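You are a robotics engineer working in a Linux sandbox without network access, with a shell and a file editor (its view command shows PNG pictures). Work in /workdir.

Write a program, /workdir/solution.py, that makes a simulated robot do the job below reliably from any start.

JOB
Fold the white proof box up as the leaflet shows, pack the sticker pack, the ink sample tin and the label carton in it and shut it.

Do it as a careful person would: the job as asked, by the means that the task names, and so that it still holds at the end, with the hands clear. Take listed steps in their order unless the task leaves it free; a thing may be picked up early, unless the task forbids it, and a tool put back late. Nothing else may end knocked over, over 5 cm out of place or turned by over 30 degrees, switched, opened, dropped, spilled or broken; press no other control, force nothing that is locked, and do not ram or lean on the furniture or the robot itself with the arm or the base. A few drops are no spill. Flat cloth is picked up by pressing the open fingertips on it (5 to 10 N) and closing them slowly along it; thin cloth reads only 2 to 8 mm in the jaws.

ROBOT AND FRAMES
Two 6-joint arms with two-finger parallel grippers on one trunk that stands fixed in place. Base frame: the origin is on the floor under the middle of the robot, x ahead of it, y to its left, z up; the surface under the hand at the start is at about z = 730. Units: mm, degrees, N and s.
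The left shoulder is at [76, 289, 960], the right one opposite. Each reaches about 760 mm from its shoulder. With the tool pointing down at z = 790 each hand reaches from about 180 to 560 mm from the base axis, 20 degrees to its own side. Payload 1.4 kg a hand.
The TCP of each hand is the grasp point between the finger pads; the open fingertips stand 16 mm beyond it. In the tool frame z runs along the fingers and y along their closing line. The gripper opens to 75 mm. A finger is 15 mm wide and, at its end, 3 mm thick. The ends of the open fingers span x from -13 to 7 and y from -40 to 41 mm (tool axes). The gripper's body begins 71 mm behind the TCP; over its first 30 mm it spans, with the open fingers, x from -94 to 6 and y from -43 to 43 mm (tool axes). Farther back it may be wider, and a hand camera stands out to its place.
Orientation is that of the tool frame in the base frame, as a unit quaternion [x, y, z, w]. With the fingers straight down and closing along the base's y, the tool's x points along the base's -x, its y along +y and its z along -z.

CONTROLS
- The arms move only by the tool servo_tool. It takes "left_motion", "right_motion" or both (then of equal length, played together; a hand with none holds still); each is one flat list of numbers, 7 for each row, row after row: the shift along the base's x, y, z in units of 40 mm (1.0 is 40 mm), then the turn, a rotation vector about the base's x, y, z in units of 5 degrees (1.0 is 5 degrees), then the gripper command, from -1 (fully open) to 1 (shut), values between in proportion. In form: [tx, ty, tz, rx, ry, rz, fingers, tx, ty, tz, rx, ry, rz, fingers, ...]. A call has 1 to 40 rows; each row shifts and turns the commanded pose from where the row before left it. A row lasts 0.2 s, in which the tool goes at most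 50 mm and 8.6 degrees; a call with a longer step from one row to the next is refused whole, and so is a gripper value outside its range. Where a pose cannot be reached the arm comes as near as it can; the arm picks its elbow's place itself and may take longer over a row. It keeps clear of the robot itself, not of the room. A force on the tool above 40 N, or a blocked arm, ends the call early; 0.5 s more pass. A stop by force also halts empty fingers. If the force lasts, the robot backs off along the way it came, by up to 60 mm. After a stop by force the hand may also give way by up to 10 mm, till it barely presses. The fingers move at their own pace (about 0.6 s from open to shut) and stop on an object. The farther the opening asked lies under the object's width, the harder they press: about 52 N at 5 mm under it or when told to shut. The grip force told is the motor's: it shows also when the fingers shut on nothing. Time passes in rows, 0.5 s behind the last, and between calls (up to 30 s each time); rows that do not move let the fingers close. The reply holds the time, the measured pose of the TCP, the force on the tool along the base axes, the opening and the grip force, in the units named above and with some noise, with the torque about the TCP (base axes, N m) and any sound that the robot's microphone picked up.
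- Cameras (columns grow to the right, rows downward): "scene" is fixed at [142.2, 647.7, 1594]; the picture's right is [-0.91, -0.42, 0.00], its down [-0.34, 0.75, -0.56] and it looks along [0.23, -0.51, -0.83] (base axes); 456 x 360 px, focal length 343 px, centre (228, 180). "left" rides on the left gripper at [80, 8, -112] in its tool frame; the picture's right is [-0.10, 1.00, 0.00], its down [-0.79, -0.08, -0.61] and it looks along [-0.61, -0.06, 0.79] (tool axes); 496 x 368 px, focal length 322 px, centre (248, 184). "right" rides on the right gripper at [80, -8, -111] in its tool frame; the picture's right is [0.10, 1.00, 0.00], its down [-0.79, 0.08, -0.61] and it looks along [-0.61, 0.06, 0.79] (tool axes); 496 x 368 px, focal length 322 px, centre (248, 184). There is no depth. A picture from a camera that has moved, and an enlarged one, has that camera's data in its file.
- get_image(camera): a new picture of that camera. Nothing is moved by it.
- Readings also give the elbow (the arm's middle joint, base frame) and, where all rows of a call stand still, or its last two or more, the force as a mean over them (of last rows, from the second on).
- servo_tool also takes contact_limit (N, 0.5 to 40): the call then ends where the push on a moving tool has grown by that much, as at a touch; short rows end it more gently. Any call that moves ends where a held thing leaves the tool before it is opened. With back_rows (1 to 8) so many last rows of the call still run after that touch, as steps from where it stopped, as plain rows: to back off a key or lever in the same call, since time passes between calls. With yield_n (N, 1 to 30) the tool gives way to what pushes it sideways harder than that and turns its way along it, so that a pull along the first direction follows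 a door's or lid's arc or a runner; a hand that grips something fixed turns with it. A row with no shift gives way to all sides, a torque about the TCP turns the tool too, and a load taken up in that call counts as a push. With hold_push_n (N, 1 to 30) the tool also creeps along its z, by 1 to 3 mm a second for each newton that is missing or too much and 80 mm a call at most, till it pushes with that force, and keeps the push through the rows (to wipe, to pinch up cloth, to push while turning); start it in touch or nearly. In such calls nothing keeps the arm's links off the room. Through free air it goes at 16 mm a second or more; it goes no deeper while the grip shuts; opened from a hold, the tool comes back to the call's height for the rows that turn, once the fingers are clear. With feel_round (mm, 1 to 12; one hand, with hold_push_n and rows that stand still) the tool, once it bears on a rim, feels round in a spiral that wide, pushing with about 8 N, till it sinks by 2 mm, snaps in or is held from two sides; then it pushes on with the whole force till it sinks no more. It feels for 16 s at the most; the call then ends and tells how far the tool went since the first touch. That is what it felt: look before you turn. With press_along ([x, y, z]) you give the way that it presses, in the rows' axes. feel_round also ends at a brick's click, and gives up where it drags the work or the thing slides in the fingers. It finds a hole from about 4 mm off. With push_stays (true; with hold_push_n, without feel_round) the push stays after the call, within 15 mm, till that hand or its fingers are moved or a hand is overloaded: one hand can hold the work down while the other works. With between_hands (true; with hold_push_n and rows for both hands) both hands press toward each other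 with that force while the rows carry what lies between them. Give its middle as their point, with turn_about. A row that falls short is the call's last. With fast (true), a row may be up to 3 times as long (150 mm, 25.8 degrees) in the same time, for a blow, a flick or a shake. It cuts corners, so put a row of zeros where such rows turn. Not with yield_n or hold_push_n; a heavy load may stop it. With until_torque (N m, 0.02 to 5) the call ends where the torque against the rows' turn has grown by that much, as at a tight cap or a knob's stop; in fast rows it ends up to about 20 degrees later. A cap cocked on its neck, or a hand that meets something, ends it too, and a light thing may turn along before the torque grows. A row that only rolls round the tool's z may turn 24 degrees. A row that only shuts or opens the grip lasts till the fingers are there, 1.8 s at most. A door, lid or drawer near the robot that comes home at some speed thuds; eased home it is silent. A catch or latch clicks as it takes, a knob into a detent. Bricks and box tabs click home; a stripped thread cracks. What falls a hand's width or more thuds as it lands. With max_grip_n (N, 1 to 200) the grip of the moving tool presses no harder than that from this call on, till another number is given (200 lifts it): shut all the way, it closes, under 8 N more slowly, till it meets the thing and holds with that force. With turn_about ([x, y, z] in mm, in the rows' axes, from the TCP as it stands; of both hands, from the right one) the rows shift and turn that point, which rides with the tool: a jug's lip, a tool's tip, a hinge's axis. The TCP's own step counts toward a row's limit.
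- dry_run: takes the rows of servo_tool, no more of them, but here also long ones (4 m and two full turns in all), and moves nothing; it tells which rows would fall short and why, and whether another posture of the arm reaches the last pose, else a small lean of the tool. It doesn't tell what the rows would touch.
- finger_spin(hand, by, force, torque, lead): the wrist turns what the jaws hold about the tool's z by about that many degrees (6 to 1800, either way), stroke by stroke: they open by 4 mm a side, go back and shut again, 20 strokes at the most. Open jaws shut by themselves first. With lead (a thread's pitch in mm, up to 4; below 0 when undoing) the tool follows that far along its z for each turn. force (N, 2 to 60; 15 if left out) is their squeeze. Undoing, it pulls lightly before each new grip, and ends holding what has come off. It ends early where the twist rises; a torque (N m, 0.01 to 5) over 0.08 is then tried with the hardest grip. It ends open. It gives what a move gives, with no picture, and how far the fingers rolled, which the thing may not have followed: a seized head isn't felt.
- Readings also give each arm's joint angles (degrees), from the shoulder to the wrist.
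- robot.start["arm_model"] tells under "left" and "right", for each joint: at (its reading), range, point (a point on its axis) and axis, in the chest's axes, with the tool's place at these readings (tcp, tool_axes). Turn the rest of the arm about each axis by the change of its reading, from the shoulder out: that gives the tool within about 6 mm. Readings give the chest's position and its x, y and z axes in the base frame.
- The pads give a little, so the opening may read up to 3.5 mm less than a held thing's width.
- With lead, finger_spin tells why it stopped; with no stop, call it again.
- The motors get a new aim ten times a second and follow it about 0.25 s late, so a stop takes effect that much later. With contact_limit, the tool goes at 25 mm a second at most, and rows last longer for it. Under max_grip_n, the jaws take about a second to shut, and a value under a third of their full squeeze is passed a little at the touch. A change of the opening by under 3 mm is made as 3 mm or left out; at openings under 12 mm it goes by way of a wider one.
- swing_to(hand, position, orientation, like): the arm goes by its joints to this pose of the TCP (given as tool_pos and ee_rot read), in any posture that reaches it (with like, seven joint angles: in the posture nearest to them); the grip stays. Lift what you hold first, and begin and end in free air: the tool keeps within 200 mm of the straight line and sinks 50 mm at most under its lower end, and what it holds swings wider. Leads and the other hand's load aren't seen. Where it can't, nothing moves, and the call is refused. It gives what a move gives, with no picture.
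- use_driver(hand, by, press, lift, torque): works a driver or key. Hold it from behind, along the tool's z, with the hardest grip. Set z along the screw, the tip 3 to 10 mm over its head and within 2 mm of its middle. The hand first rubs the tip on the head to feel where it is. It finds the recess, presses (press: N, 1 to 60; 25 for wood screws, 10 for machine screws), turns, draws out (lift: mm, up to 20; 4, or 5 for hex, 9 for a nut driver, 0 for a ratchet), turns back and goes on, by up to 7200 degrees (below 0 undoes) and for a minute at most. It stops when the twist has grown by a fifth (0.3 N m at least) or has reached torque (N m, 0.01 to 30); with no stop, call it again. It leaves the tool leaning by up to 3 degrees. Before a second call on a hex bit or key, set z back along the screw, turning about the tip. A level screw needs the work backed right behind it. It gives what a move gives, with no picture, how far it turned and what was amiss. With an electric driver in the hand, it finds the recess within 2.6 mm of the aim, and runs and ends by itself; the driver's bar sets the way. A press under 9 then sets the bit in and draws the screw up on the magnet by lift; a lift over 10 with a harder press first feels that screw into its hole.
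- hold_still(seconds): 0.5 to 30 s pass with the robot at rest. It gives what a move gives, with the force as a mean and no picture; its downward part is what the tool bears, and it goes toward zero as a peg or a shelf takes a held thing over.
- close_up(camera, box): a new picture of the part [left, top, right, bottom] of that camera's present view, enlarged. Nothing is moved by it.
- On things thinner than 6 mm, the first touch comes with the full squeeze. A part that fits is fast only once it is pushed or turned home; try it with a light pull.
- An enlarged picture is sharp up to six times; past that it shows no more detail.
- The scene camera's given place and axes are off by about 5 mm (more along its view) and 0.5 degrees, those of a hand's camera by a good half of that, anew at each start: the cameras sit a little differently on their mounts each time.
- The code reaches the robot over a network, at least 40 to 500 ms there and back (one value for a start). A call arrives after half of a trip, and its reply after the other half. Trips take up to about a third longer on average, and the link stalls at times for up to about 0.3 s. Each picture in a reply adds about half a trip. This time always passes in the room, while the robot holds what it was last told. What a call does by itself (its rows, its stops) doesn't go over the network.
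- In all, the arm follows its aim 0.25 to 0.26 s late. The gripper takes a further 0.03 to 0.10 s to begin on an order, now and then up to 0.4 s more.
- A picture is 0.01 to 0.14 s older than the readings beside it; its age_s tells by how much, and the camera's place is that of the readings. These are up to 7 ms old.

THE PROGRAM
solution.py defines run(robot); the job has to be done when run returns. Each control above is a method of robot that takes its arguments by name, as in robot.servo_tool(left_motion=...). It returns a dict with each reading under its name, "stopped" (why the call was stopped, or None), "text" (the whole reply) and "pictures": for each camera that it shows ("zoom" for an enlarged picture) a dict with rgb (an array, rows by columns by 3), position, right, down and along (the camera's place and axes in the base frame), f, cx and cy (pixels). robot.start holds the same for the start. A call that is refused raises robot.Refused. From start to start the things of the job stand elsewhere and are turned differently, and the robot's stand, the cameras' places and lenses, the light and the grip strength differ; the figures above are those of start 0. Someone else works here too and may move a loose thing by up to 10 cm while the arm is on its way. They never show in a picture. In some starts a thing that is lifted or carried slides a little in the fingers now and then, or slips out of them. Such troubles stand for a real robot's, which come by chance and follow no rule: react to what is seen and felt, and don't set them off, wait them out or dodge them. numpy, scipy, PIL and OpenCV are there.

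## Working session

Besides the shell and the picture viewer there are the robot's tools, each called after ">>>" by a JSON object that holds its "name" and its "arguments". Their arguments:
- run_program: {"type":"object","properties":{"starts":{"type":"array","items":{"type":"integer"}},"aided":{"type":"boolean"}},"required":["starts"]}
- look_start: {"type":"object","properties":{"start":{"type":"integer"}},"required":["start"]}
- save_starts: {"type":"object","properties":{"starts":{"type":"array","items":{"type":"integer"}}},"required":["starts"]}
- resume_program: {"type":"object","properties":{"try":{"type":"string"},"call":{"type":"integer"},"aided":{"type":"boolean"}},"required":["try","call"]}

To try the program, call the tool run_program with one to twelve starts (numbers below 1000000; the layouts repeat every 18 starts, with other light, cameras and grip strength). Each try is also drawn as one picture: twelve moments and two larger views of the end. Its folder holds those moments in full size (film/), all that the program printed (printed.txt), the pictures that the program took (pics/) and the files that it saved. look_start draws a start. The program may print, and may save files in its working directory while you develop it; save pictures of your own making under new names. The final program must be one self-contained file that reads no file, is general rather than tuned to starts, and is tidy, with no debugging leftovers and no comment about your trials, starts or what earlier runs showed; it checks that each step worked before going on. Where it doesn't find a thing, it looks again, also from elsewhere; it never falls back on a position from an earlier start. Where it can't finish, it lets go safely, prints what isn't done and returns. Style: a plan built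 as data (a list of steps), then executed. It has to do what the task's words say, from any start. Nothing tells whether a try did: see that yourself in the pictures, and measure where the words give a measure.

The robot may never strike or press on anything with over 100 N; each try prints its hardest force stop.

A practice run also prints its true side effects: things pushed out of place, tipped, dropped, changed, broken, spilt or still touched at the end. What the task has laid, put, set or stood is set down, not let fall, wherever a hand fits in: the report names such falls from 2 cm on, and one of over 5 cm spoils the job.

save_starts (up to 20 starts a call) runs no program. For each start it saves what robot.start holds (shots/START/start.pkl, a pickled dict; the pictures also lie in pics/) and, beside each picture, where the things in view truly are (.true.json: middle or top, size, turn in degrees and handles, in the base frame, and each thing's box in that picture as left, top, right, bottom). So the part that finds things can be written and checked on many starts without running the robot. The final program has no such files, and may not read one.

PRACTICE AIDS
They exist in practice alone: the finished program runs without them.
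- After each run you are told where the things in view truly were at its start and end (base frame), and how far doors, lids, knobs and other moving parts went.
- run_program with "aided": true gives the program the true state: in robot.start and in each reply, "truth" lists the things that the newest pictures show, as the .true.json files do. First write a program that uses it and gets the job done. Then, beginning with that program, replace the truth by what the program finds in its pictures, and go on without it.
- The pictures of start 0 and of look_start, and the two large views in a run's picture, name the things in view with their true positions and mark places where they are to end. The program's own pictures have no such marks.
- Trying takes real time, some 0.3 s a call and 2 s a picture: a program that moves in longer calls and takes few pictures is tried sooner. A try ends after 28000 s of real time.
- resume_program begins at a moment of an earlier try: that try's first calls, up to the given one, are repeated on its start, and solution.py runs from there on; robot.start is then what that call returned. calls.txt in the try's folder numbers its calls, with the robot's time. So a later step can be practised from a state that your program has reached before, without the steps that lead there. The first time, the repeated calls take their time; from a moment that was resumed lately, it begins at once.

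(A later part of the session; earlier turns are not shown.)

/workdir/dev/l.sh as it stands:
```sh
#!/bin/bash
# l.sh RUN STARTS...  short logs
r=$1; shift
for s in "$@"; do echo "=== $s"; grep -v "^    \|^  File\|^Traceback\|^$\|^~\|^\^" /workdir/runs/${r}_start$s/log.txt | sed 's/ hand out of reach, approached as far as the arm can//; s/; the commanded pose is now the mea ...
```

```bash
cd /workdir; cat src/5_hands* src/6_eyes*
```

```text
# ---------------------------------------------------------------- moving the hands

OPEN = 75
STOPPED = 'the commanded pose is now the measured one'
CRUISE = 72      # the fingertips' height over the table on their way
DOWN = np.diag([-1., 1, -1])
SHOULDER = np.eye(6)[1]
PARK = {'left': [(290, 480, 900), (230, 520, 900), (150, 530, 900)], 'right': [(300, -330, 930)]}
HULL = np.array([(-44, 0, -90, 62), (-44, 0, -135, 52), (-44, 0, -175, 48), (80, 0, -112, 34), (30, 0, -110, 30), (-20, 0, -40, 34)], float)
BLOCKS = np.array([[(-94, -43, -101), (6, 43, -71)], [(-80, -38, -200), (-8, 38, -101)],
                   [(0, -12, -125), (70, 12, -100)], [(62, -24, -140), (106, 24, -98)]], float)
WITH_FINGERS = np.r_[BLOCKS, [[(-13, -43, -71), (7, 43, 16)]]]
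CORNERS = np.array([c for low, high in BLOCKS for c in product(*zip(low, high))])


def fingers(tilt=0, lean=0, flip=1):
    """Tool axes in a crease's frame: fingers down, closing across the crease, leaned along it, then tilted inward."""
    return turn(Y, -tilt) @ turn(X, lean) @ np.array([flip * Y, flip * X, -Z]).T


def spheres(arm, q):
    """Balls that cover the hand and its arm, down to the shoulder."""
    T, P, _ = arm.chain.links(q)
    links = [(*(P[i] + f * (P[i + 1] - P[i])), 42) for i in (2, 1) for f in np.linspace(1, .2, 5)]
    return np.r_[np.c_[T(HULL[:, :3]), HULL[:, 3]], links, [(*P[1], 46)]]


def silhouette(arm, other):
    """Balls within which a hand's camera may see the robot."""
    digits = [(*T((x, side * (hand.opening / 2 + y), z)), r) for hand in (arm, other) for T in [hand.true()] for side in (1, -1)
              for x, y, z, r in ((-3, 0, 8, 17), (-10, 5, -16, 26), (-20, 10, -44, 36), (-35, 18, -72, 52))]
    return np.r_[digits, spheres(other, other.q) + (0, 0, 0, 12), [(90, y, 860, 95) for y in range(-420, 421, 70)]]


def gap(A, B):
    return (np.linalg.norm(A[:, None, :3] - B[:, :3], axis=2) - A[:, None, 3] - B[:, 3]).min()


def trunk_gap(balls):
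    outside = np.maximum(np.abs(balls[:, :3] - (46, 0, 857)) - (116, 432, 18), 0)
    return (np.linalg.norm(outside, axis=1) - balls[:, 3]).min() - 20


def room(T, points, blocks=BLOCKS):
    """How far the hand's body and camera keep from the table and from these points."""
    local = T.inv()(points)[:, None]
    outside = np.linalg.norm(np.maximum(np.maximum(blocks[:, 0] - local, local - blocks[:, 1]), 0), axis=2)
    return min(outside.min(initial=99), T(CORNERS)[:, 2].min() - TABLE)


def lowest(T):
    return T(np.r_[CORNERS, [tip(1, OPEN), tip(-1, OPEN)]])[:, 2].min() - TABLE


def risen(arm, T, by, way=Z):
    """A tool frame, moved up by so much or as far as the arm reaches."""
    return next((U for rise in np.arange(by, 0, -12) for U in [T.shifted(rise * way)] if arm.solve(U)[1] > 1), T)


def aims(arm, poses, press):
    """The joints' aims while the hand presses down at the lowest of these tool frames."""
    heights = [T(tip())[2] for T in poses]
    return [arm.pressing(arm.solve(T)[0], press) for T, z in zip(poses, heights) if press and z < min(heights) + 35]


def flat(rows):
    return [float(x) for row in rows for x in row]


# What a hand has to reach: the options, each option's tool frames and cost, the panels that it may touch, and how hard it presses down.
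Reach = namedtuple('Reach', 'arm options poses cost but press', defaults=[(), 0])


def action(steps):
    """An action first yields what its hand has to reach, and goes on with the option that is chosen."""
    @wraps(steps)
    def do(self, *args):
        running = steps(self, *args)
        with suppress(StopIteration):
            self.chosen = self.choose(next(running))
            running.send(self.chosen)
    do.reach = lambda self, *args: next(steps(self, *args))
    return do


class Hands:
    """Both arms: playing motions, and choosing poses that they reach."""

    def __init__(self, robot):
        self.robot = robot
        self.left, self.right = self.arms = [Arm(robot.start, hand) for hand in ('left', 'right')]
        self.box, self.things, self.sounds = Box((420, 100, 0)), np.zeros((0, 3)), ''
        self.chosen, self.failed = None, []     # the option that was last chosen, and those that have led nowhere
        self.shunned = []                       # places of the box where a step has failed
        self.edge, self.wall = 0, 630       # where the table begins (x), and how far to the left it is known to be free (y)

    def other(self, arm):
        return self.left if arm is self.right else self.right

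    def read(self, reply):
        self.sounds += ''.join(re.findall('heard:.*', reply['text']))
        for arm in self.arms:
            arm.read(reply)
        return reply['text']

    def play(self, *parts, **options):
        """Runs (arm, ways) pairs together; tells whether they ran to their end."""
        aims = {arm: arm.command for arm, _ in parts}
        rows = {arm: arm.rows(ways) for arm, ways in parts}
        n = max(map(len, rows.values()))
        rows = {arm: r + [[0] * 6 + r[-1][6:]] * (n - len(r)) for arm, r in rows.items()}
        for i in range(0, n, 40):
            text = self.read(self.robot.servo_tool(**{arm.hand + '_motion': flat(r[i:i + 40]) for arm, r in rows.items()}, **options))
            short = re.search(r'out of reach.*?row (\d+)', text)
            if STOPPED in text:
                holding = [(arm, Way(arm.true(arm.goal), push=arm.push)) for arm in self.arms if arm.push and arm not in rows]
                for arm in self.arms:
                    self.anchor(arm)
                for arm, way in holding:
                    self.move(arm, way)
                return False
            if short:
                for arm in rows:
                    arm.lose(aims[arm], rows[arm][:i + int(short[1])])
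                return False
        return True

    def move(self, arm, *ways, **options):
        return self.play((arm, ways), **options)

    def wait(self, seconds):
        self.read(self.robot.hold_still(seconds=seconds))

    def settle(self, arm, T, tolerance, tries=3, gain=.8):
        """Aims farther as long as the fingertips fall short of a tool frame."""
        for _ in range(tries):
            if arm.miss(T) < tolerance:
                break
            arm.insist(gain)
            self.move(arm, Way(T, push=arm.push, speed=10))

    def track(self, arm, T, width=None, tolerance=2.5, push=(), **options):
        """Goes to a tool frame against a load that is not known."""
        self.move(arm, Way(T, width, push, speed=10), **options)
        self.settle(arm, T, tolerance)

    def over(self, arm, T):
        """Tool frames from above the hand to above T, between which the joints take it clear of all things and of the other arm."""
        points, beside = np.r_[self.box.raised(), self.things], spheres(self.other(arm), self.other(arm).q)

        def clearance(q):
            F = arm.true(q)
            return min(lowest(F) - CRUISE + 20, room(F, points, WITH_FINGERS), gap(spheres(arm, q), beside))
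        for height, lift in sorted(product(range(CRUISE, 200, 40), range(0, 33, 8)), key=lambda way: way[0] + 6 * way[1]):
            q0, q1 = (arm.solve(risen(arm, F, height - lowest(F)))[0] for F in (arm.true(), T))
            stops = [q0, q0 - lift * SHOULDER, q1 - lift * SHOULDER, q1] if lift else [q0, q1]
            ends = [(q, clearance(q)) for q in (q0, q1)]
            path = [q for a, b in zip(stops, stops[1:]) for q in np.linspace(a, b, 2 + int(np.abs(b - a).max() / 4))]
            if all(clearance(q) > min(12, *(free + np.linalg.norm(q - end) - 2 for end, free in ends)) for q in path):
                return [arm.true(q) for q in stops]
        raise OutOfReach(f'the {arm.hand} hand finds no free way')

    def anchor(self, arm):
        """Sets the robot's aim anew where a stop has left it in doubt."""
        T = arm.told
        arm.resync(True)
        with suppress(self.robot.Refused):
            text = self.read(self.robot.swing_to(hand=arm.hand, position=flat([T.p]), orientation=flat([Rot.from_matrix(T.R).as_quat()]),
                                                 like=flat([np.insert(arm.q, 2, 0)])))
            arm.lost = STOPPED in text

    def travel(self, arm, T, width=None, tolerance=.8):
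        """Up, over the box and down to a tool frame."""
        for _ in range(3):
            first, *stops = self.over(arm, T)
            arm.extra[:] = 0
            if arm.lost:
                self.move(arm, Way(first, speed=30))
                self.anchor(arm)
            if self.move(arm, Way(first, speed=30), *(Way(F, width, speed=36, by_joints=True) for F in stops), Way(T)):
                arm.lost |= arm.miss(T) > 9
                return self.settle(arm, T, tolerance)
        raise Trouble(f'the {arm.hand} hand is held up on its way')

    def park(self, arm):
        points = np.r_[self.box.raised(), self.things]
        T = max((Frame(place, DOWN) for place in PARK[arm.hand]), key=lambda T: min(40, room(T, points, WITH_FINGERS)))
        if arm.miss(T) > 40:
            self.travel(arm, T, tolerance=40)

    def let_go(self, arm, width=None):
        """Eases off, opens the fingers, and draws back along them."""
        arm.extra[:] = 0
        T = arm.true()
        self.move(arm, Way(T, rows=2), Way(T, width, rows=1 if width is None else 4), max_grip_n=45)
        up = max((risen(arm, T, 72, way) for way in (-1.25 * T.R[:, 2], .9 * Z)), key=lambda U: np.linalg.norm(U.p - T.p))
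        if not self.move(arm, Way(up)):
            self.move(arm, Way(up))
        self.settle(arm, up, 8)

    def ease(self, arm, poses, points, press=0, alone=False):
        """How comfortably an arm takes these tool frames: degrees from joint limits, or millimetres from things."""
        worst, postures = 12, []
        for T in poses:
            q, margin = arm.solve(T)
            x, _, z = T(tip())
            worst = min(worst, margin, x - self.edge + 12 if z < TABLE + 7 else 99)
            if worst < 0:
                return worst - 20
            postures.append(q)
        worst = min(worst, *(room(T, points) - 3 for T in poses))
        beside = spheres(self.other(arm), self.other(arm).q)
        for q in postures + aims(arm, poses, press):
            if worst > 0:
                balls = spheres(arm, q)
                free = min(trunk_gap(balls[:-2]), gap(balls[:len(HULL)], balls[-5:]), self.wall - (balls[:, 1] + balls[:, 3]).max())
                worst = min(worst, free / 2, 99 if alone else gap(balls, beside) / 2)
        return worst

    def passes(self, arm, poses, press=0):
        """Asks the robot whether it would go over to these tool frames and through them."""
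        try:
            stops = [arm.solve(T)[0] for T in self.over(arm, poses[0])]
            path = [q for a, b in zip(stops, stops[1:]) for q in np.linspace(a, b, 2 + int(np.abs(b - a).max() / 25))[1:]]
            rows, last = [], arm.command
            for q in stops[:1] + path + [arm.solve(T)[0] for T in poses] + aims(arm, poses, press):
                T = arm.chain.links(q)[0]
                rows.append([*(T.p - last.p) / 40, *rotvec(T.R @ last.R.T) / 5, 0])
                last = T
            return 'would fall short' not in self.robot.dry_run(**{arm.hand + '_motion': flat(rows)})['text']
        except (OutOfReach, self.robot.Refused):
            return False

    def rated(self, reach, alone):
        """Each option with its ease."""
        points = np.r_[self.box.raised(reach.but), self.things]
        return ((option, self.ease(reach.arm, reach.poses(*option), points, reach.press, alone)) for option in reach.options)

    def ranked(self, reach, alone=False):
        """The options whose tool frames can be taken, the best first."""
        costs = {option: reach.cost(*option) - ease + 6 * self.failed.count(option) for option, ease in self.rated(reach, alone) if ease > .5}
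        return sorted(costs, key=costs.get)

    def choose(self, reach):
        for option in self.ranked(reach)[:12]:
            if self.passes(reach.arm, reach.poses(*option), reach.press):
                return option
        raise OutOfReach(f'the {reach.arm.hand} hand does not reach')

    def swept(self, act, arm, *args):
        """Balls that cover the arm throughout an action."""
        reach = act.reach(self, arm, *args)
        frames = [T for option in self.ranked(reach, alone=True)[:1] for T in reach.poses(*option)]
        return np.concatenate([spheres(arm, arm.q), *(spheres(arm, arm.solve(T)[0]) for T in frames)])
# ---------------------------------------------------------------- looking

BESIDE = [(350, -80), (540, -80), (580, -330), (380, -330)]     # spots from which the table's right part is seen
VIEWS = [(330, 0, 15), (300, 40, 40), (380, -60, 10), (420, 90, 10)]      # distance, side and slant of the looks at the box
PAIRS = [('back wall', 'lid'), ('front wall', 'inner wall')]      # creases whose angles are told only together
SIGHT = unit(vec(0, -.2, 1))    # in a camera's axes: the part of its picture that the fingers leave free


def viewpoint(arm, target, distance, yaw, pitch=0, lean=0):
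    """The tool frame from which the hand's camera looks at a target."""
    R = turn(Z, yaw) @ turn(Y, pitch) @ turn(X, lean) @ DOWN
    return Frame(target - R @ (distance * arm.mount.R @ SIGHT + arm.mount.p), R)


class Eyes(Hands):
    """Taking pictures, and what is learnt from them."""

    def __init__(self, robot):
        super().__init__(robot)
        self.leaflet, self.board, self.items = None, None, {}

    def shoot(self, arm, reply=None):
        reply = reply or self.robot.get_image(camera=arm.hand)
        return Picture(arm, reply['pictures'][arm.hand], silhouette(arm, self.other(arm)))

    def view(self, arm, T):
        self.travel(arm, T, 0, tolerance=99)
        self.wait(.5)
        return self.shoot(arm)

    def peer(self, arm, target, distance, side=0, slant=10):
        """A picture of a target, from as near to the wished distance, side and slant as the arm comes."""
        def cost(far, yaw, pitch, lean):
            return .05 * abs(far - distance) + .1 * (abs(yaw - side) + abs(lean)) + .2 * abs(pitch - slant)
        points = np.r_[self.box.raised(), self.things]
        options = [how for how in product((distance, .85 * distance, 1.2 * distance), (side - 30, side, side + 30), range(-20, 41, 15), (-20, 0, 20))
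                   if room(viewpoint(arm, target, *how), points, WITH_FINGERS) > 25]
        how = self.choose(Reach(arm, options, lambda *how: [viewpoint(arm, target, *how)], cost))
        return self.view(arm, viewpoint(arm, target, *how))

    def find_blank(self):
        pictures = [self.shoot(arm, self.robot.start) for arm in self.arms]
        places = [(self.left, (300, 300, 1000)), (self.right, (300, -200, 1000)), (self.left, (250, 150, 1040))]
        for picture in chain(pictures, (self.view(arm, Frame(place, turn(Y, 15) @ DOWN)) for arm, place in places)):
            fit = sight(self.box, picture, 250, 180, 10)
            if fit:
                self.box = fit.box
                return
        raise Trouble('the blank is not to be seen')

    def varied_views(self, arm, count=12):
        """Tool frames with the blank in view that differ as much as they can, none of them beyond it."""
        poses, B = [], self.box.frame()
        for u, v, *how in np.random.default_rng(0).uniform((-40, -80, 230, -130, -25, -35), (40, 160, 400, 130, 40, 35), (900, 6)):
            T = viewpoint(arm, B((u, v, 0)), *how)
            corners = T(np.r_[CORNERS, [tip()]])
            if ((T.R @ arm.mount.R @ SIGHT)[2] < -.68 and lowest(T) > 90 and corners[:, 0].max() < B.p[0] + 130 and corners[:, 1].max() < 560
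                    and self.ease(arm, [T], self.things) > 8):
                poses.append(T)
        q = np.array([arm.solve(T)[0] for T in poses] + [arm.q])
        apart, picked = np.linalg.norm((q[:, None] - q) * (1, 1, 1, 1, 1, .5), axis=2), [len(poses)]
        for _ in range(min(count, len(poses))):
            picked.append(apart[picked].min(0).argmax())
        last = picked.pop(0)
        while picked:
            last = picked.pop(apart[last, picked].argmin())
            yield poses[last]

    def learn_arms(self):
        """Learns each arm's errors from many views of the flat blank; returns the pictures."""
        pictures, sightings = [], []
        for arm in self.arms[::-1]:
            self.park(self.other(arm))
            for T in self.varied_views(arm):
                if self.passes(arm, [T]):
                    pictures.append(self.view(arm, T))
                    sightings += filter(None, [sight(self.box, pictures[-1], 64, 10, 4)])
                    if len(sightings) % 4 == 1:
                        self.box = self.box.moved(calibrate(self.arms, self.box.pose, sightings))
            if sum(fit.pictures[0].arm is arm for fit in sightings) < 5:
                raise Trouble(f'the {arm.hand} camera does not see the blank')
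        self.box = self.box.moved(calibrate(self.arms, self.box.pose, sightings))
        return pictures

    def survey(self):
        """Finds the blank, learns the arms' errors, and maps the table."""
        self.find_blank()
        self.park(self.left)
        pictures = [self.peer(self.right, vec(*spot, TABLE), 420) for spot in BESIDE]
        pictures += self.learn_arms()
        for picture in pictures:
            picture.camera = picture.arm.camera(picture.q)
        for spots in ([], [(280, 200), (560, 300)], [(280, -200), (600, -150)]):
            for x, y in spots:
                arm = self.left if y > 0 else self.right
                self.park(self.other(arm))
                pictures.append(self.peer(arm, vec(x, y, TABLE), 420))
            self.edge, self.leaflet = table_edge(self.box, pictures), leaflet_points(self.box, pictures)
            self.board = board_points(pictures, self.edge)
            if self.leaflet is not None and self.board is not None:
                break
        else:
            raise Trouble('the leaflet or the board is not to be seen')
        for name in ITEMS:
            place, miss = min((find_item(name, picture, BOARD_FLOOR) for picture in pictures[:4]), key=lambda f: f[1])
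            self.items[name] = place if miss < 4 else np.r_[self.board.mean(0)[:2], BOARD_FLOOR, 0]
        self.wall = max(self.wall, self.box.frame()([(-90, 340, 0), (90, 340, 0)])[:, 1].max())
        self.list_things()

    def list_things(self):
        self.things = np.concatenate([self.leaflet, self.board, *(item_corners(*item) for item in self.items.items())])

    def locate(self, pictures, loose, *search):
        """The model of the box that these pictures bear out best, near what is known."""
        box = self.box.moved(search_pose(self.box, pictures, *search, but=loose)[0])
        pairs = [pair for pair in PAIRS if set(pair) <= set(loose)]
        for names in pairs + [(name,) for name in loose if name not in chain(*pairs)]:
            box = box.bent(search_angles(box, pictures, names))
        return Fit(box, pictures, angles=[8 if name in loose else 2.5 for name in HINGES])

    def glance(self, arm):
        """Corrects the box's place by what a camera sees from where it is, if it sees enough."""
        self.wait(.5)
        fit = self.locate([self.shoot(arm)], (), 12, 4.8, 3)
        if fit.share() > .55 and fit.matched.sum() > 25:
            self.box = self.box.moved(fit.box.pose)
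        return fit

    def look(self, arm, *loose, at=(0, 0, 0), farther=0):
        """Finds anew where the box is and how these creases are folded."""
        pictures = []
        for distance, *view in VIEWS:
            pictures.append(self.peer(arm, self.box.frame()(at), distance + farther, *view))
            for search in ((21, 7.2, 3), (120, 40, 6)) if len(pictures) > bool(loose) else ():
                fit = self.locate(pictures, loose, *search)
                if fit.share() > .6 and all(fit.share(name) > .45 for name in loose[:2]):
                    self.box = fit.box
                    return fit
        raise Trouble('the box is not to be made out')
```

```bash
cd /workdir; cat src/7_folding* src/9_job*
```

```text
# ---------------------------------------------------------------- folding

SPRING = .59    # the share of its deepest fold that a crease keeps
ALONG = {'side': (-40, -20, 0, 20, 40), 'wall': (-15, 0, 15), 'wing': (-20, 0, 20), 'flap': (-20, 0, 20)}
SIDES = ['left side', 'right side']
EARS = ['left back ear', 'right back ear', 'left front ear', 'right front ear']
TRAY = dict.fromkeys(['left side', 'right side', 'left front ear', 'right front ear', 'front wall', 'wall top', 'inner wall'], 90)
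ROLL = [    # the front wall's angle, the bend at its top, the finger's push, the opening and the hand's tilt
    (22, 38, 2, 0, -38), (40, 38, 2, 30, -35), (58, 38, 2, 50, -35), (74, 38, 2.5, 56, -32), (88, 40, 4, 56, -28), (90, 58, 6, 56, -22),
    (89, 76, 8, 56, -15), (87, 94, 10, 52, -10), (87, 112, 16, 46, -6), (88, 130, 12, 36, -3), (89, 148, 9, 26, 0), (90, 164, 6, 18, 0)]
PINCH = (-11 + 13j, -2j, 15, 0)


def corner_drop(lean):
    """How far a leaning finger's corner stands out under the middle of its end."""
    return 5 * abs(sin(lean))


class Folder(Eyes):
    """Moving the blank, and folding its panels."""

    @action
    def slide(self, arm, pose):
        """Presses on the box's floor with the open fingertips and slides it to a place, without turning it."""
        pose = np.r_[pose[:2], self.box.pose[2]]

        def grips(yaw, lean):
            return [F * placed(turn(Z, yaw) @ fingers(0, lean), (3 + corner_drop(lean)) * Z) for F in (self.box.frame(), planar(*pose))]
        T0, T1 = grips(*(yield Reach(arm, product(range(0, 360, 30), range(-30, 31, 15)), grips, lambda yaw, lean: .2 * abs(lean), press=14)))
        down = [(tip(), -14 * Z)]
        drag = [(tip(), -14 * Z + 6 * (T1.p - T0.p) / (10 + np.linalg.norm(T1.p - T0.p)))]
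        self.travel(arm, T0.shifted(20 * Z), OPEN, tolerance=3)
        self.move(arm, Way(T0, speed=10), Way(T0, push=down), Way(T0, push=drag), Way(T1, push=drag, speed=12), Way(T1, push=drag, rows=3))
        T = arm.true()
        self.move(arm, Way(T, push=down, rows=2), Way(T, rows=1), Way(T.shifted(45 * Z)))
        self.box = self.box.moved(pose)

    def handles(self):
        return [name for name in SIDES if self.box.angle[name] > 55]

    @action
    def carry(self, arm, pose):
        """Takes a standing side by its faces, and slides and turns the box to a place."""
        def grip(box, side, along, flip, lean, r=32):
            angle = box.angle[SIDES[side]]
            return box.crease(SIDES[side]) * placed(fingers(angle - 90, lean, flip), vec(r * cos(angle), along, MID + r * sin(angle)))

        def poses(*how):
            return [grip(box, *how, r) for box in (self.box, self.box.moved(pose)) for r in (70, 32)]
        options = product(map(SIDES.index, self.handles()), (0, -25, 25), (1, -1), (0, -20, 20))
        above, T0, after, T1 = poses(*(yield Reach(arm, options, poses, lambda side, along, flip, lean: .1 * (abs(along) + abs(lean)))))
        self.travel(arm, above, 26, tolerance=2)
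        self.move(arm, Way(T0, speed=15), Way(None, 0, rows=5), max_grip_n=30)
        self.move(arm, Way(T1.shifted(Z), speed=12), Way(None, rows=2), Way(None, 24, rows=4), Way(after))
        self.box = self.box.moved(pose)

    @action
    def hold(self, arm, spots, work):
        """Presses the blank down at one of these spots with the shut fingertips, well clear of the other hand's work."""
        def pose(u, v, yaw, lean, z=2):
            return self.box.frame() * placed(turn(Z, yaw) @ fingers(0, lean), vec(u, v, z + corner_drop(lean)))
        options = [(*spot, yaw, lean) for spot in spots for yaw in range(0, 360, 30) for lean in range(-40, 41, 20)]
        swept = self.swept(*work)
        how = yield Reach(arm, options, lambda *how: [pose(*how), pose(*how, 70)],
                          lambda *how: .05 * abs(how[3]) - .4 * min(70, gap(spheres(arm, arm.solve(pose(*how))[0]), swept)), press=16)
        self.travel(arm, pose(*how, 15), 0, tolerance=3)
        self.move(arm, Way(pose(*how, 3), speed=10), Way(pose(*how), push=[(tip(), -16 * Z)]))

    @action
    def ratchet(self, arm, name, top):
        """One finger holds the blank down inside a crease, the other bites the panel's edge, and the hand tips over."""
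        C, length, now = self.box.crease(name), HINGES[name][3], max(0, self.box.angle[name])
        first, last = (length * cis(a) + 7 for a in (now, top))
        span, tilts = first.real, {min(np.angle(last / first, True), t) for t in (52, 46, 40)}
        press, grip = 26 - 4 * (now > 12), (13, 11, 15)[len(self.failed) % 3]

        def pose(along, flip, w, tilt, z=2):
            return C * placed(fingers(tilt, 0, flip), vec(-7, along, z), tip(-flip, w))

        def poses(along, flip, most):
            return [*(pose(along, flip, span, t) for t in (most, 0, most / 2)), pose(along, flip, span + 8, 0, 60)]

        def cost(along, flip, most):
            return .02 * abs(along) + .05 * arm.load(arm.solve(pose(along, flip, length, 25))[0], vec(0, 0, -20, 0, 0, 0))[1] - .8 * most
        along, flip, most = yield Reach(arm, product(ALONG[name[-4:]], (1, -1), tilts), poses, cost, [name], 25)
        at = partial(pose, along, flip)

        def way(w, tilt, ask, down, lift=0, pull=0, **timing):
            return Way(at(w, tilt), ask, [(tip(-flip, w), -down * Z), (tip(flip, w), lift * Z - pull * C.R[:, 0])], **timing)
        self.travel(arm, at(span + 9, -3, 14 + length * sin(now)), span + 9, tolerance=1.2)
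        self.move(arm, Way(at(span + 9, -3, 4), speed=12), way(span + 9, -3, span + 9, press - 7, -6))
        self.move(arm, way(span, -3, span - 22, press - 7, -6, 2, rows=9), max_grip_n=grip)
        for tilts in ((0, 3, 6), (10, 14), (18, 22), np.linspace(22, max(22, most), 6)[1:]):
            ways = [way(span - .15 * max(0, t - 22), t, span - 22, press - .15 * max(0, t - 22), min(t - 2, 3), 2, rows=3) for t in tilts]
            if not self.move(arm, *ways, max_grip_n=grip) or (now < 12 and arm.opening < span - 19):
                break
        else:
            self.wait(6)
        w = min(arm.opening + 25, OPEN)
        self.move(arm, way(w, tilts[-1], w, 16, rows=3), way(w, 6, w, 6, speed=14), Way(at(w, 6, 4)), Way(at(w, 6, 16 + length)), max_grip_n=45)

    @action
    def roll(self, arm, name, top):
        """Takes a standing panel by its faces and bends it over."""
        C, now = self.box.crease(name), self.box.angle[name]
        start, end = max(now, 75), min(88, SPRING * top + 8)

        def pose(along, flip, angle, r=10):
            return C * placed(fingers(angle - 90, 0, flip), vec(r * cos(angle), along, MID + r * sin(angle)))

        def poses(along, flip, most):
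            return [*(pose(along, flip, a) for a in np.linspace(most, start, 3)), pose(along, flip, start, 60)]
        along, flip, top = yield Reach(arm, product(ALONG[name[-4:]], (1, -1), {min(top, t) for t in range(128, 153, 3)}), poses,
                                       lambda along, flip, most: .02 * abs(along) - most, [name], 10)
        at, w = partial(pose, along, flip), 26 + 2 * HINGES[name][3] * sin(start - now)
        self.travel(arm, at(start, 55), w, tolerance=1.5)
        self.move(arm, Way(at(start, 10 + w / 2 * cos(start)), speed=15), Way(at(start), 0, rows=6), max_grip_n=45)
        self.move(arm, *[Way(at(start + f * (top - start)), push=[(tip(), -(3 + 7 * f) * Z)], twist=-.6 * f * C.R[:, 1], rows=1) for f in np.linspace(0, 1, 30)])
        self.wait(12)
        self.move(arm, *[Way(at(a), rows=1) for a in np.linspace(top, end, 16)], Way(None, 30, rows=3), Way(at(end, 60)))

    @action
    def lay(self, arm, name, top):
        """One finger holds the blank down well inside a crease while the other closes on the standing panel and lays it over."""
        C, length, now = self.box.crease(name), HINGES[name][3], self.box.angle[name]
        foot, path = -min(OPEN - 8 - length * cos(now), length + 4), []
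        for angle in np.linspace(now, top, 9):
            spot = (.68 * length - 2j) * cis(angle) - foot
            tilt = np.angle(spot, True)
            path.append((angle, max(abs(spot), length * cos(angle - tilt) - foot * cos(tilt)), tilt))

        def pose(along, flip, w, tilt, z=2):
            return C * placed(fingers(tilt, 0, flip), vec(foot, along, z), tip(-flip, w))

        def cost(along, flip):
            return .02 * abs(along) + .05 * arm.load(arm.solve(pose(along, flip, length, 25))[0], vec(0, 0, -20, 0, 0, 0))[1]
        along, flip = yield Reach(arm, product(ALONG[name[-4:]], (1, -1)), lambda *how: [pose(*how, OPEN, 1, 60), *(pose(*how, *p[1:]) for p in path[::-3])],
                                  cost, [name], 24)
        at = partial(pose, along, flip)

        def way(w, tilt, down=0, **timing):
            return Way(at(w, tilt), w, [(tip(-flip, w), -20 * Z), (tip(flip, w), -down * Z)], **timing)
        self.travel(arm, at(OPEN, 1, 14 + length * sin(now)), OPEN, tolerance=1.5)
        self.move(arm, Way(at(OPEN, 1, 4), speed=12), way(OPEN, 1))
        self.move(arm, way(OPEN, .6 * path[0][2]), *[way(w, tilt, max(0, -6 * cos(a)), rows=3) for a, w, tilt in path], max_grip_n=45)
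        self.wait(10)
        self.move(arm, way(min(arm.opening + 25, OPEN), path[-1][2], rows=3), way(OPEN, 4, speed=14), Way(at(OPEN, 4, 4)), Way(at(OPEN, 4, 16 + length)))

    @action
    def roll_ear(self, arm, name, top):
        """Takes an upright ear by its faces and turns it round its crease."""
        side, at, out, _ = HINGES[name]
        outward, start = np.sign(at[0]), self.box.angle[name]

        def pose(flip, lean, wall, angle, up=0):
            R = np.array([np.cross(flip * Z, -outward * X), flip * Z, -outward * X]).T @ turn(Y, lean)
            return self.box.bent({side: wall, name: angle}).panel(name) * placed(R, vec(outward * (116 + up), at[1] + 36 * out[1], MID))

        def poses(*how):
            return [pose(*how, start, 50), *(pose(*how, a) for a in np.linspace(start, top, 4)), pose(*how, 80, 50)]
        how = yield Reach(arm, product((1, -1), (0, -10, 10, -20, 20), (84, 88)), poses, lambda flip, lean, wall: .2 * abs(lean) + .3 * (wall - 84))
        self.travel(arm, pose(*how, start, 36), 30, tolerance=2)
        self.move(arm, Way(pose(*how, start), speed=15))
        self.move(arm, Way(None, 0, rows=4), max_grip_n=24)
        self.move(arm, *[Way(pose(*how, a), rows=1) for a in np.linspace(start, top, 21)[1:]])
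        self.wait(15)
        self.move(arm, *[Way(pose(*how, a), rows=1) for a in np.linspace(top, 78, 10)[1:]], Way(None, 24, rows=3), Way(pose(*how, 78, 50)))

    @action
    def roll_front(self, arm):
        """Lifts the front wall with one finger, then folds the inner wall over the ears and down between the fingers."""
        C = self.box.crease('front wall')
        edge = C.inv()(self.box.panel('inner wall')((0, -192.6, 0)))[0]
        # the inner fingertip's place and push as (out from the crease) + 1j * (up), the opening and the tilt
        path = [(edge + 14 + 4j, 0, 0, -42), (edge - 9 + 4j, 0, 0, -42), (edge - 14 + 20j, 2j, 0, -40)]
        for wall, bend, push, w, tilt in ROLL:
            spot = MID * 1j + 50.1 * cis(wall) + 6.7 * cis(wall + max(12, bend - 122)) + (36 - 1j) * cis(wall + bend)
            path.append((spot, push * cis(wall + bend + 90), w, tilt))

        def pose(lean, flip, spot, _, w, tilt):
            lean *= np.clip((70 - spot.real) / 70, 0, 1)
            return C * placed(fingers(tilt, lean, flip), vec(spot.real, -40, spot.imag + corner_drop(lean)), tip(-flip, w))
        lean, flip = yield Reach(arm, product((20, 30), (1, -1)), lambda *how: [pose(*how, *p) for p in (*path[::3], PINCH)], lambda lean, flip: .1 * lean)
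        self.travel(arm, pose(lean, flip, *path[0]), 0, tolerance=1.5)
        for spot, push, w, tilt in (*path[1:], PINCH):
            T, force = pose(lean, flip, spot, push, w, tilt), [(tip(-flip, w), C.R @ vec(push.real, 0, push.imag))]
            self.move(arm, Way(T, w, force, speed=8), Way(T, w, force, rows=1), max_grip_n=45)
            self.settle(arm, T, 5, tries=5, gain=.5)
        arm.extra[:] = 0
        self.pinch = arm.true()
        self.move(arm, Way(self.pinch, 0, rows=6), max_grip_n=20)
        self.box = self.box.bent({**TRAY, 'wall top': 58, 'inner wall': 122})
        if arm.opening > 12:
            raise Trouble('the inner wall has not come down')

    @action
    def press_top(self, arm, other):
        """Presses on the front wall's top while the other hand eases the inner wall's tabs over their slots."""
        def pose(yaw, lean, tilt, z):
            return self.box.crease('front wall') * placed(turn(Y, -tilt) @ turn(X, lean) @ turn(Z, yaw) @ fingers(), vec(-6, 68, z))
        how = yield Reach(arm, product((60, 90, 120, 240, 270, 300), (-20, -10), (10, 20)), lambda *how: [pose(*how, 85), pose(*how, 52)],
                          lambda yaw, lean, tilt: -.2 * (abs(lean) + tilt), press=35)
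        self.travel(arm, pose(*how, 85), 0, tolerance=3)
        self.glance(arm)
        self.track(arm, pose(*how, 62), tolerance=1)
        self.move(arm, Way(pose(*how, 54), push=[(tip(), -4 * Z)], speed=4))
        for force, w in ((15, 0), (25, 12), (32, 0), (35, 12), (35, 0), (35, 15)):
            self.move(arm, Way(pose(*how, 53), push=[(tip(), -force * Z)]))
            self.move(other, Way(self.pinch, w, push=[(tip(), -4 * Z)], rows=8), max_grip_n=20)
            if self.sounds.count('click') >= 2:
                break
        self.move(other, Way(self.pinch, 20, rows=4))
        self.move(arm, Way(pose(*how, 52), push=[(tip(), -33 * Z)]))
        self.wait(5)
        self.let_go(arm)
        self.let_go(other, 26)
        self.box = self.box.bent(TRAY)
# ---------------------------------------------------------------- the job

SPOTS, YAWS = list(product(range(300, 521, 20), range(0, 341, 20))), np.arange(-22.5, 46, 7.5)
SLIPS = vec((10, -8, -3), (-10, 8, 3), (10, 8, 3), (-10, -8, -3))


class Job(Packer):
    """The steps of the plan, each with its check."""

    def served(self, pose, needs):
        """For how many of these actions in a row, each with its folds, the hands would reach if the box lay there."""
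        real = self.box
        if any(np.linalg.norm(pose - other) < 25 for other in self.shunned) and needs[0][1] not in (Job.carry, Job.slide):
            return 0
        try:
            for count, (angles, act, *args) in enumerate(needs):
                self.box = real.moved(pose).bent(angles)
                if not any(ease > 1.5 for _, ease in self.rated(act.reach(self, *args), alone=True)):
                    return count
            return len(needs)
        finally:
            self.box = real

    def route(self, needs):
        """The next stop on the way to the nearest free place that serves best, or None, and how many of the actions that serves."""
        here, things = self.box.pose, cKDTree(self.things[:, :2])
        rims = self.box.frame().inv()(self.box.rims())

        def clearance(pose):
            F = planar(*pose)
            points = F(rims)
            return min(things.query(points[:, :2])[0].min(), F([(0, 0, 0), (0, 70, 0)])[:, 0].min() - self.edge - 40,
                       points[:, 0].min() - 100, self.wall + 20 - points[:, 1].max())
        least, best, first = min(16, clearance(here) - 2), (self.served(here, needs), 1), None
        places = np.array([(*spot, yaw) for spot in SPOTS for yaw in (YAWS if self.handles() else here[2:])])
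        for pose in sorted(places, key=lambda pose: np.linalg.norm((pose - here) * (1, 1, 2.5))):
            if best == (len(needs), 1):
                break
            count = self.served(pose, needs) if clearance(pose) > 20 else 0
            for margin in (1, .4, 0):
                if (count, margin) > best and all(self.served(pose + margin * slip, needs[:count]) == count for slip in SLIPS):
                    for stop in (np.r_[here[:2], pose[2]], np.r_[pose[:2], here[2]], pose):
                        if min(map(clearance, np.r_[np.linspace(here, stop, 8), np.linspace(stop, pose, 8)])) > least:
                            best, first = (count, margin), stop
        return first, best[0]

    def bring(self, *needs):
        """Moves the box until the hands reach for these actions, or for as many of the first ones as they can anywhere."""
        for _ in range(7):
            stop, count = self.route(needs)
            if not count:
                raise Trouble('there is no place on the table where the hands reach the box')
            if stop is None:
                return
            needs = needs[:count]
            ways = [({}, act, arm, self.box.pose + part * (stop - self.box.pose))
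                    for act in (Job.carry, Job.slide) for part in (1, .5) for arm in self.arms]
            _, act, arm, stop = next((way for way in ways if self.served(self.box.pose, [way])), ways[-1])
            self.park(self.other(arm))
            act(self, arm, stop)
            self.look(arm)
        raise Trouble('the box does not come to where the hands reach it')

    def fold_up(self, name, rest):
        """Folds a panel until it stays at this angle."""
        top, arm, laid = max(52, rest / SPRING + 2), self.left, []
        strokes = [({name: 0}, Job.ratchet, arm, name, top), ({name: 50}, Job.roll, arm, name, top), ({name: 70}, Job.lay, arm, name, top)]
        for tries in range(18):
            now = self.box.angle[name]
            if now > rest - 3 - len(laid):
                return
            stage = int(now > 45) + int(now > 64)
            self.bring(*strokes[stage:1 + int(rest > 48) + int(rest > 67)])
            self.park(self.right)
            strokes[stage][1](self, arm, name, min(top + (6 + sum(laid)) * (stage == 2), 174))
            self.look(arm, name, at=(*HINGES[name][1], 0))
            if stage == 2:
                laid.append(min(12, (rest - self.box.angle[name]) / SPRING))
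            elif self.box.angle[name] < now + 4:
                self.failed.append(self.chosen)
        raise Trouble(f'the {name} does not stay up')

    def turn_ears(self):
        left, right = self.arms
        for name in EARS * 2:
            if self.box.angle[name] < 70:
                self.bring(*(({}, Job.roll_ear, left, ear, 143) for ear in EARS if self.box.angle[ear] < 70))
                self.park(left)
                self.hold(right, product((-60, 0, 60), (-112, -168)), (Job.roll_ear, left, name, 143))
                self.roll_ear(left, name, 143)
                self.let_go(right)
                self.look(left, name, HINGES[name][0])
        if min(self.box.angle[name] for name in EARS) < 70:
            raise Trouble('an ear does not stay in')

    def lock_front(self):
        left, right = self.arms
        if self.box.angle['front wall'] > 82:
            return
        self.fold_up('inner wall', 19)
        self.bring(({}, Job.roll_front, right), (TRAY, Job.press_top, left, right))
        self.sounds = ''
        self.park(right)
        self.hold(left, [(0, 20), (0, 45)], (Job.roll_front, right))
        self.roll_front(right)
        self.let_go(left)
        self.press_top(left, right)
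        self.park(right)
        self.look(left, 'front wall', at=(0, -50, 20))
        if self.box.angle['front wall'] < 82:
            raise Trouble('the tabs have not clicked home')

    def lid_work(self, stage):
        """The actions at the box from a stage on: lifting the lid, swinging it up, packing, shutting."""
        left, right = self.arms
        stages = [[({}, Job.lift_lid, left)], [(LIFTED, Job.swing_lid, left), ({}, Job.hold_floor, right)],
                  [(RAISED, Job.transfer, right, name) for name in self.items if self.within_reach(name)],
                  [(RAISED, Job.hold_front, right), (RAISED, Job.lower_lid, left)]]
        return chain(*stages[stage:])

    def look_at_lid(self):
        self.park(self.left)
        self.look(self.right, 'back wall', 'lid', 'lid flap', at=(0, 80, 40), farther=70)

    def raise_lid(self):
        left, right = self.arms
        for _ in range(5):
            height = on_lid(self.box.angle['back wall'], self.box.angle['lid'], 144)[1]
            if height > 130 and self.box.angle['back wall'] > 28:
                return
            stage = int(height > 32)
            self.bring(*self.lid_work(stage))
            self.park(left)
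            self.hold_floor(right)
            (self.lift_lid, self.swing_lid)[stage](left)
            self.box = self.box.bent((LIFTED, RAISED)[stage])
            self.let_go(right)
            self.look_at_lid()
        raise Trouble('the lid does not stay up')

    def within_reach(self, name):
        return any(self.right.solve(grasp(self.items[name], *how).shifted(60 * Z))[1] > 3
                   for how in product(range(0, 360, 180 if ITEMS[name].width < ITEMS[name].length else 30), range(-40, 41, 10), (0, -8, 8)))

    def pack(self):
        """Packs the items in their order; one that lies too far comes last, and is drawn nearer first."""
        for name in sorted(self.items, key=lambda name: not self.within_reach(name)):
            for _ in range(7):
                self.park(self.left)
                self.seek_item(name)
                if self.inside(self.items[name]):
                    break
                if self.within_reach(name):
                    self.bring(({}, Job.transfer, self.right, name), *self.lid_work(2))
                    self.transfer(self.right, name)
                else:
                    self.draw_near(self.right, name)
            else:
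                raise Trouble(f'the {name} is not in the box')
            del self.items[name]
            self.list_things()

    def is_shut(self):
        return self.box.angle['back wall'] + self.box.angle['lid'] > 172

    def shut(self):
        left, right = self.arms
        self.list_things()
        if self.is_shut():
            return
        self.bring(*self.lid_work(3))
        self.look_at_lid()
        try:
            self.hold_front(right)
            self.lower_lid(left)
            self.tuck_flap(right, left)
            self.press_lid(right)
        finally:
            self.things = np.concatenate([self.things, *(self.box.bent({'back wall': 50, 'lid': lid}).raised() for lid in (20, 40, 60))])
        self.leave()
        self.wait(10)
        self.look_at_lid()
        if not self.is_shut():
            raise Trouble('the lid does not stay shut')

    def leave(self):
        """Lets go of whatever the hands touch, and takes them away."""
        for arm in self.arms:
            with suppress(Trouble, self.robot.Refused):
                if lowest(arm.true()) < CRUISE:
                    self.let_go(arm, min(OPEN, arm.opening + 20))
        for arm in self.arms * 2:
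            with suppress(Trouble, self.robot.Refused):
                self.park(arm)

    def attempt(self, creases, step, *args):
        """Does a step; after trouble the hands let go, the box is looked at anew, and the step is begun again elsewhere."""
        self.failed, self.shunned = [], []
        for tries_left in (3, 2, 1, 0):
            try:
                if self.shunned and 'lid' in creases:
                    self.look_at_lid()
                elif self.shunned and creases:
                    self.look(self.left, *creases)
                return step(self, *args)
            except (Trouble, self.robot.Refused) as trouble:
                if not tries_left:
                    raise
                print(f'Once more, since {trouble}')
                self.failed.append(self.chosen)
                self.shunned.append(self.box.pose)
                self.leave()


PLAN = [    # what is done, the creases that it works on, and how it is done
    ('find the blank and map the table', [], Job.survey),
    ('stand the right side up', ['right side'], Job.fold_up, 'right side', 86),
    ('stand the left side up', ['left side'], Job.fold_up, 'left side', 86),
    ('turn the four ears in', SIDES + EARS, Job.turn_ears),
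    ('roll the front wall over the ears and lock it', ['front wall', 'wall top', 'inner wall'], Job.lock_front),
    ('fold the left wing of the lid', ['left lid wing'], Job.fold_up, 'left lid wing', 89),
    ('fold the right wing of the lid', ['right lid wing'], Job.fold_up, 'right lid wing', 89),
    ('fold the flap of the lid', ['lid flap'], Job.fold_up, 'lid flap', 60),
    ('raise the back wall and the lid', ['back wall', 'lid'], Job.raise_lid),
    ('pack the three items', ['back wall', 'lid'], Job.pack),
    ('shut the lid and tuck its flap in', ['back wall', 'lid'], Job.shut),
]


def run(robot):
    job = Job(robot)
    for done, (what, *how) in enumerate(PLAN):
        try:
            job.attempt(*how)
        except (Trouble, robot.Refused) as trouble:
            print(f'Stopped, since {trouble}. Not done:', '; '.join(what for what, *_ in PLAN[done:]))
            break
        print('Done:', what)
    job.leave()
```

```bash
cd /workdir; N=70 W=150 dev/l.sh 095 1; cat dev/x_all.py; ls runs/095_start1 | head -30
```

```text
=== 1
blank [356. 172.6 -17.2] [367. 178.1 -16.7] edge 188.5 pics 28
 p28 [354.5 172.2 -17.4] e[0. 0. 0.] s0.97
== 118 t163 0 find the blank and map the table
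 ratchet[0,-1,52] p30 [353.1 175.4 -16.9] e[0.1 2.3 0.6] s0.97 RS=5(6)
 ratchet[0,-1,52] p32 [339.1 181.3 -17.1] e[0.2 2.1 0.4] s0.96
 ratchet[40,-1,52] p34 [322.4 186.9 -17.1] e[0.2 1.7 0.4] s0.96
 !! 181 ratchet<fold_up stopped in row 6 (left hand): the arm was blocked (hand on something outside)
 ratchet[0,-1,46] p36 [315.3 189.7 -16.8] e[0.4 1.6 0.4] s0.97
 route ratchet 3/3 [315.3 189.7 -16.8] -> [340. 180. -16.8] 1s
 slide[0,0] p37 [334.6 179.6 -15.9] e[0.7 0.8 0.3] s0.97
 ratchet[20,-1,46] p39 [320.4 187.2 -15.6] e[0.6 2.5 0.5] s0.95 RS=28(28)
 !! 227 ratchet<fold_up stopped in row 15 (left hand): the held thing left the tool
 ratchet[40,-1,46] p41 [305.4 189.1 -14.9] e[-1.3 2.1 0.6] s0.87 RS=48(51)
 route roll 2/2 [305.4 189.1 -14.9] -> [340. 180. -14.9] 1s
 slide[0,0] p42 [338.1 177. -12.9] e[0.7 0.8 0.4] s0.91
 roll[0,-1,134] p44 [338. 178.3 -13.7] e[-1.3 2.7 0.4] s0.82 RS=78(80)
 !! 267 lay<fold_up stopped in row 29 (left hand): the held thing left the tool
 lay[40,-1] p46 [308. 186.9 -14.2] e[0.4 1.8 0.5] s0.83 RS=81(81)
 route lay 1/1 [308. 186.9 -14.2] -> [340. 180. -15.] 1s
 carry[1,0,1,0] p47 [337.6 176.5 -14.8] e[1.1 1. 0.4] s0.92
 !! 291 lay<fold_up stopped in row 26 (left hand): the held thing left the tool
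 lay[40,-1] p49 [312.7 187.1 -15.7] e[1.6 2. 0.5] s0.91
== 303 t537 1 stand the right side up
 route ratchet 3/3 [312.7 187.1 -15.7] -> [400. 200. -15.] 13s
 carry[1,0,1,0] p50 [397.3 196. -15. ] e[-0.1 1.2 0.4] s0.92
 ratchet[0,1,46] p52 [394.1 196.3 -15.2] e[-0.3 -0.2 0.1] s0.95
 ratchet[-20,1,46] p54 [391.7 197.7 -15.1] e[-0.1 -0.3 -0. ] s0.93
 ratchet[-40,1,46] p56 [388.9 200.1 -14.7] e[-0.6 0.1 0.1] s0.90
 !! 361 ratchet<fold_up left: row 8 (row 8: the arm would meet the robot's body; short by 4.0 mm and 1.0 degrees)
 ratchet[0,1,52] p58 [386.1 201.1 -14.7] e[-0.5 0.1 0.1] s0.92
 ratchet[-20,1,52] p60 [383.2 200.2 -14.5] e[-0.9 -2.2 0.1] s0.84
 ratchet[-40,1,52] p62 [380.9 204.8 -14.2] e[-0. 0.2 0. ] s0.91
 ratchet[-20,1,52] p64 [376.6 202.5 -14. ] e[-1.1 -4. -0. ] s0.84
 route ratchet 3/3 [376.6 202.5 -14. ] -> [400. 200. -15.] 2s
 carry[1,0,-1,0] p65 [401. 204.3 -14.3] e[-0.7 1.2 0.3] s0.92
 ratchet[20,1,46] p67 [399. 204. -14.5] e[-0.2 -0.4 0.1] s0.96
 ratchet[-20,1,40] p69 [395.9 206.1 -14.4] e[ 0.1 -0.4 0.1] s0.97
 ratchet[-40,1,40] p71 [392.4 207.9 -14.2] e[-0.1 -0.7 0.1] s0.98
 !! 491 ratchet<fold_up left: row 9 (row 9: the arm would meet the robot's body; short by 5.0 mm and 1.0 degrees)
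 ratchet[20,1,52] p73 [391.2 208.1 -14.4] e[-0.1 -0.5 0. ] s0.89 LS=29(29)
 ratchet[20,1,52] p75 [389.3 209.2 -14.1] e[-0.6 0.1 0.2] s0.85 LS=43(42) LW=4(0)
 ratchet[20,1,52] p77 [388.1 209.9 -14.2] e[-0.4 0.1 0.1] s0.83 LS=49(48) LW=5(0)
 !! 548 roll<fold_up the left forearm leant on something, up to 8 N
 !! 549 wait<roll the left forearm leant on something, up to 9 N
 !! 550 roll<fold_up the left forearm leant on something, up to 10 N
 roll[-20,1,140] p79 [378.2 211.3 -14.3] e[-0.6 -0.1 0.2] s0.90 LS=83(82) LW=5(0)
== 558 t997 2 stand the left side up
 route roll_ear 4/4 [378.2 211.3 -14.3] -> [400. 220. -7.5] 1s
 carry[0,0,1,0] p80 [395.3 219.3 -8.2] e[-0.5 -0.7 0.1] s0.89
 roll_ear[-1,0,84] p82 [394.7 221. -8.3] e[-1.1 1. 0.1] s0.83 LBE=83(82)
 roll_ear[-1,0,88] p84 [395.6 220.8 -8.3] e[-0.3 0.9 0.1] s0.83 RBE=80(80)
 roll_ear[1,0,88] p86 [395.1 221.3 -8.4] e[-1.1 1.4 0.2] s0.83 LFE=80(79)
 roll_ear[1,0,84] p88 [395.4 221.8 -8.4] e[-0.9 1.8 0.1] s0.83 RFE=83(82)
== 656 t1220 3 turn the four ears in
 ratchet[-15,-1,46] p90 [398.5 225.6 -9. ] e[1.4 0.1 0.3] s0.76 IW=21(21)
 !! 715 roll_front<lock_front stopped in row 2 (right hand): the held thing left the tool
PRINT Once more, since the inner wall has not come down
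== 730 t1324 trouble
PRINT Once more, since the box is not to be made out
== 752 t1378 trouble
PRINT Once more, since the box is not to be made out
== 769 t1437 trouble
prog.Trouble: the box is not to be made out
end 786 t1497
def run(robot): drive(P,robot,go)
def go(j,tap):
    settle=Job.settle
    def where(j):
        B=j.box.frame().inv(); l,r=j.arms
        return f"{B(l.true()(tip(-1,l.opening)))[1:]}{B(l.true()(tip(1,l.opening)))[1:]} R{B(r.true()(tip()))[1:]} lid{j.box.angle['lid']:.0f}"
    def settle2(j,arm,*p,**k):
        settle(j,arm,*p,**k)
        if k.get('gain')==.6: truth(j,tap,j.right,where(j),'BW LID FL')
    Job.settle=settle2
    steps(P,j,tap,0)
calls.txt
film
film.png
log.txt
pics
printed.txt
rec.pkl
solution.py
start.pkl
state_118.pkl
state_303.pkl
state_558.pkl
state_656.pkl
state_730.pkl
state_752.pkl
state_769.pkl
```

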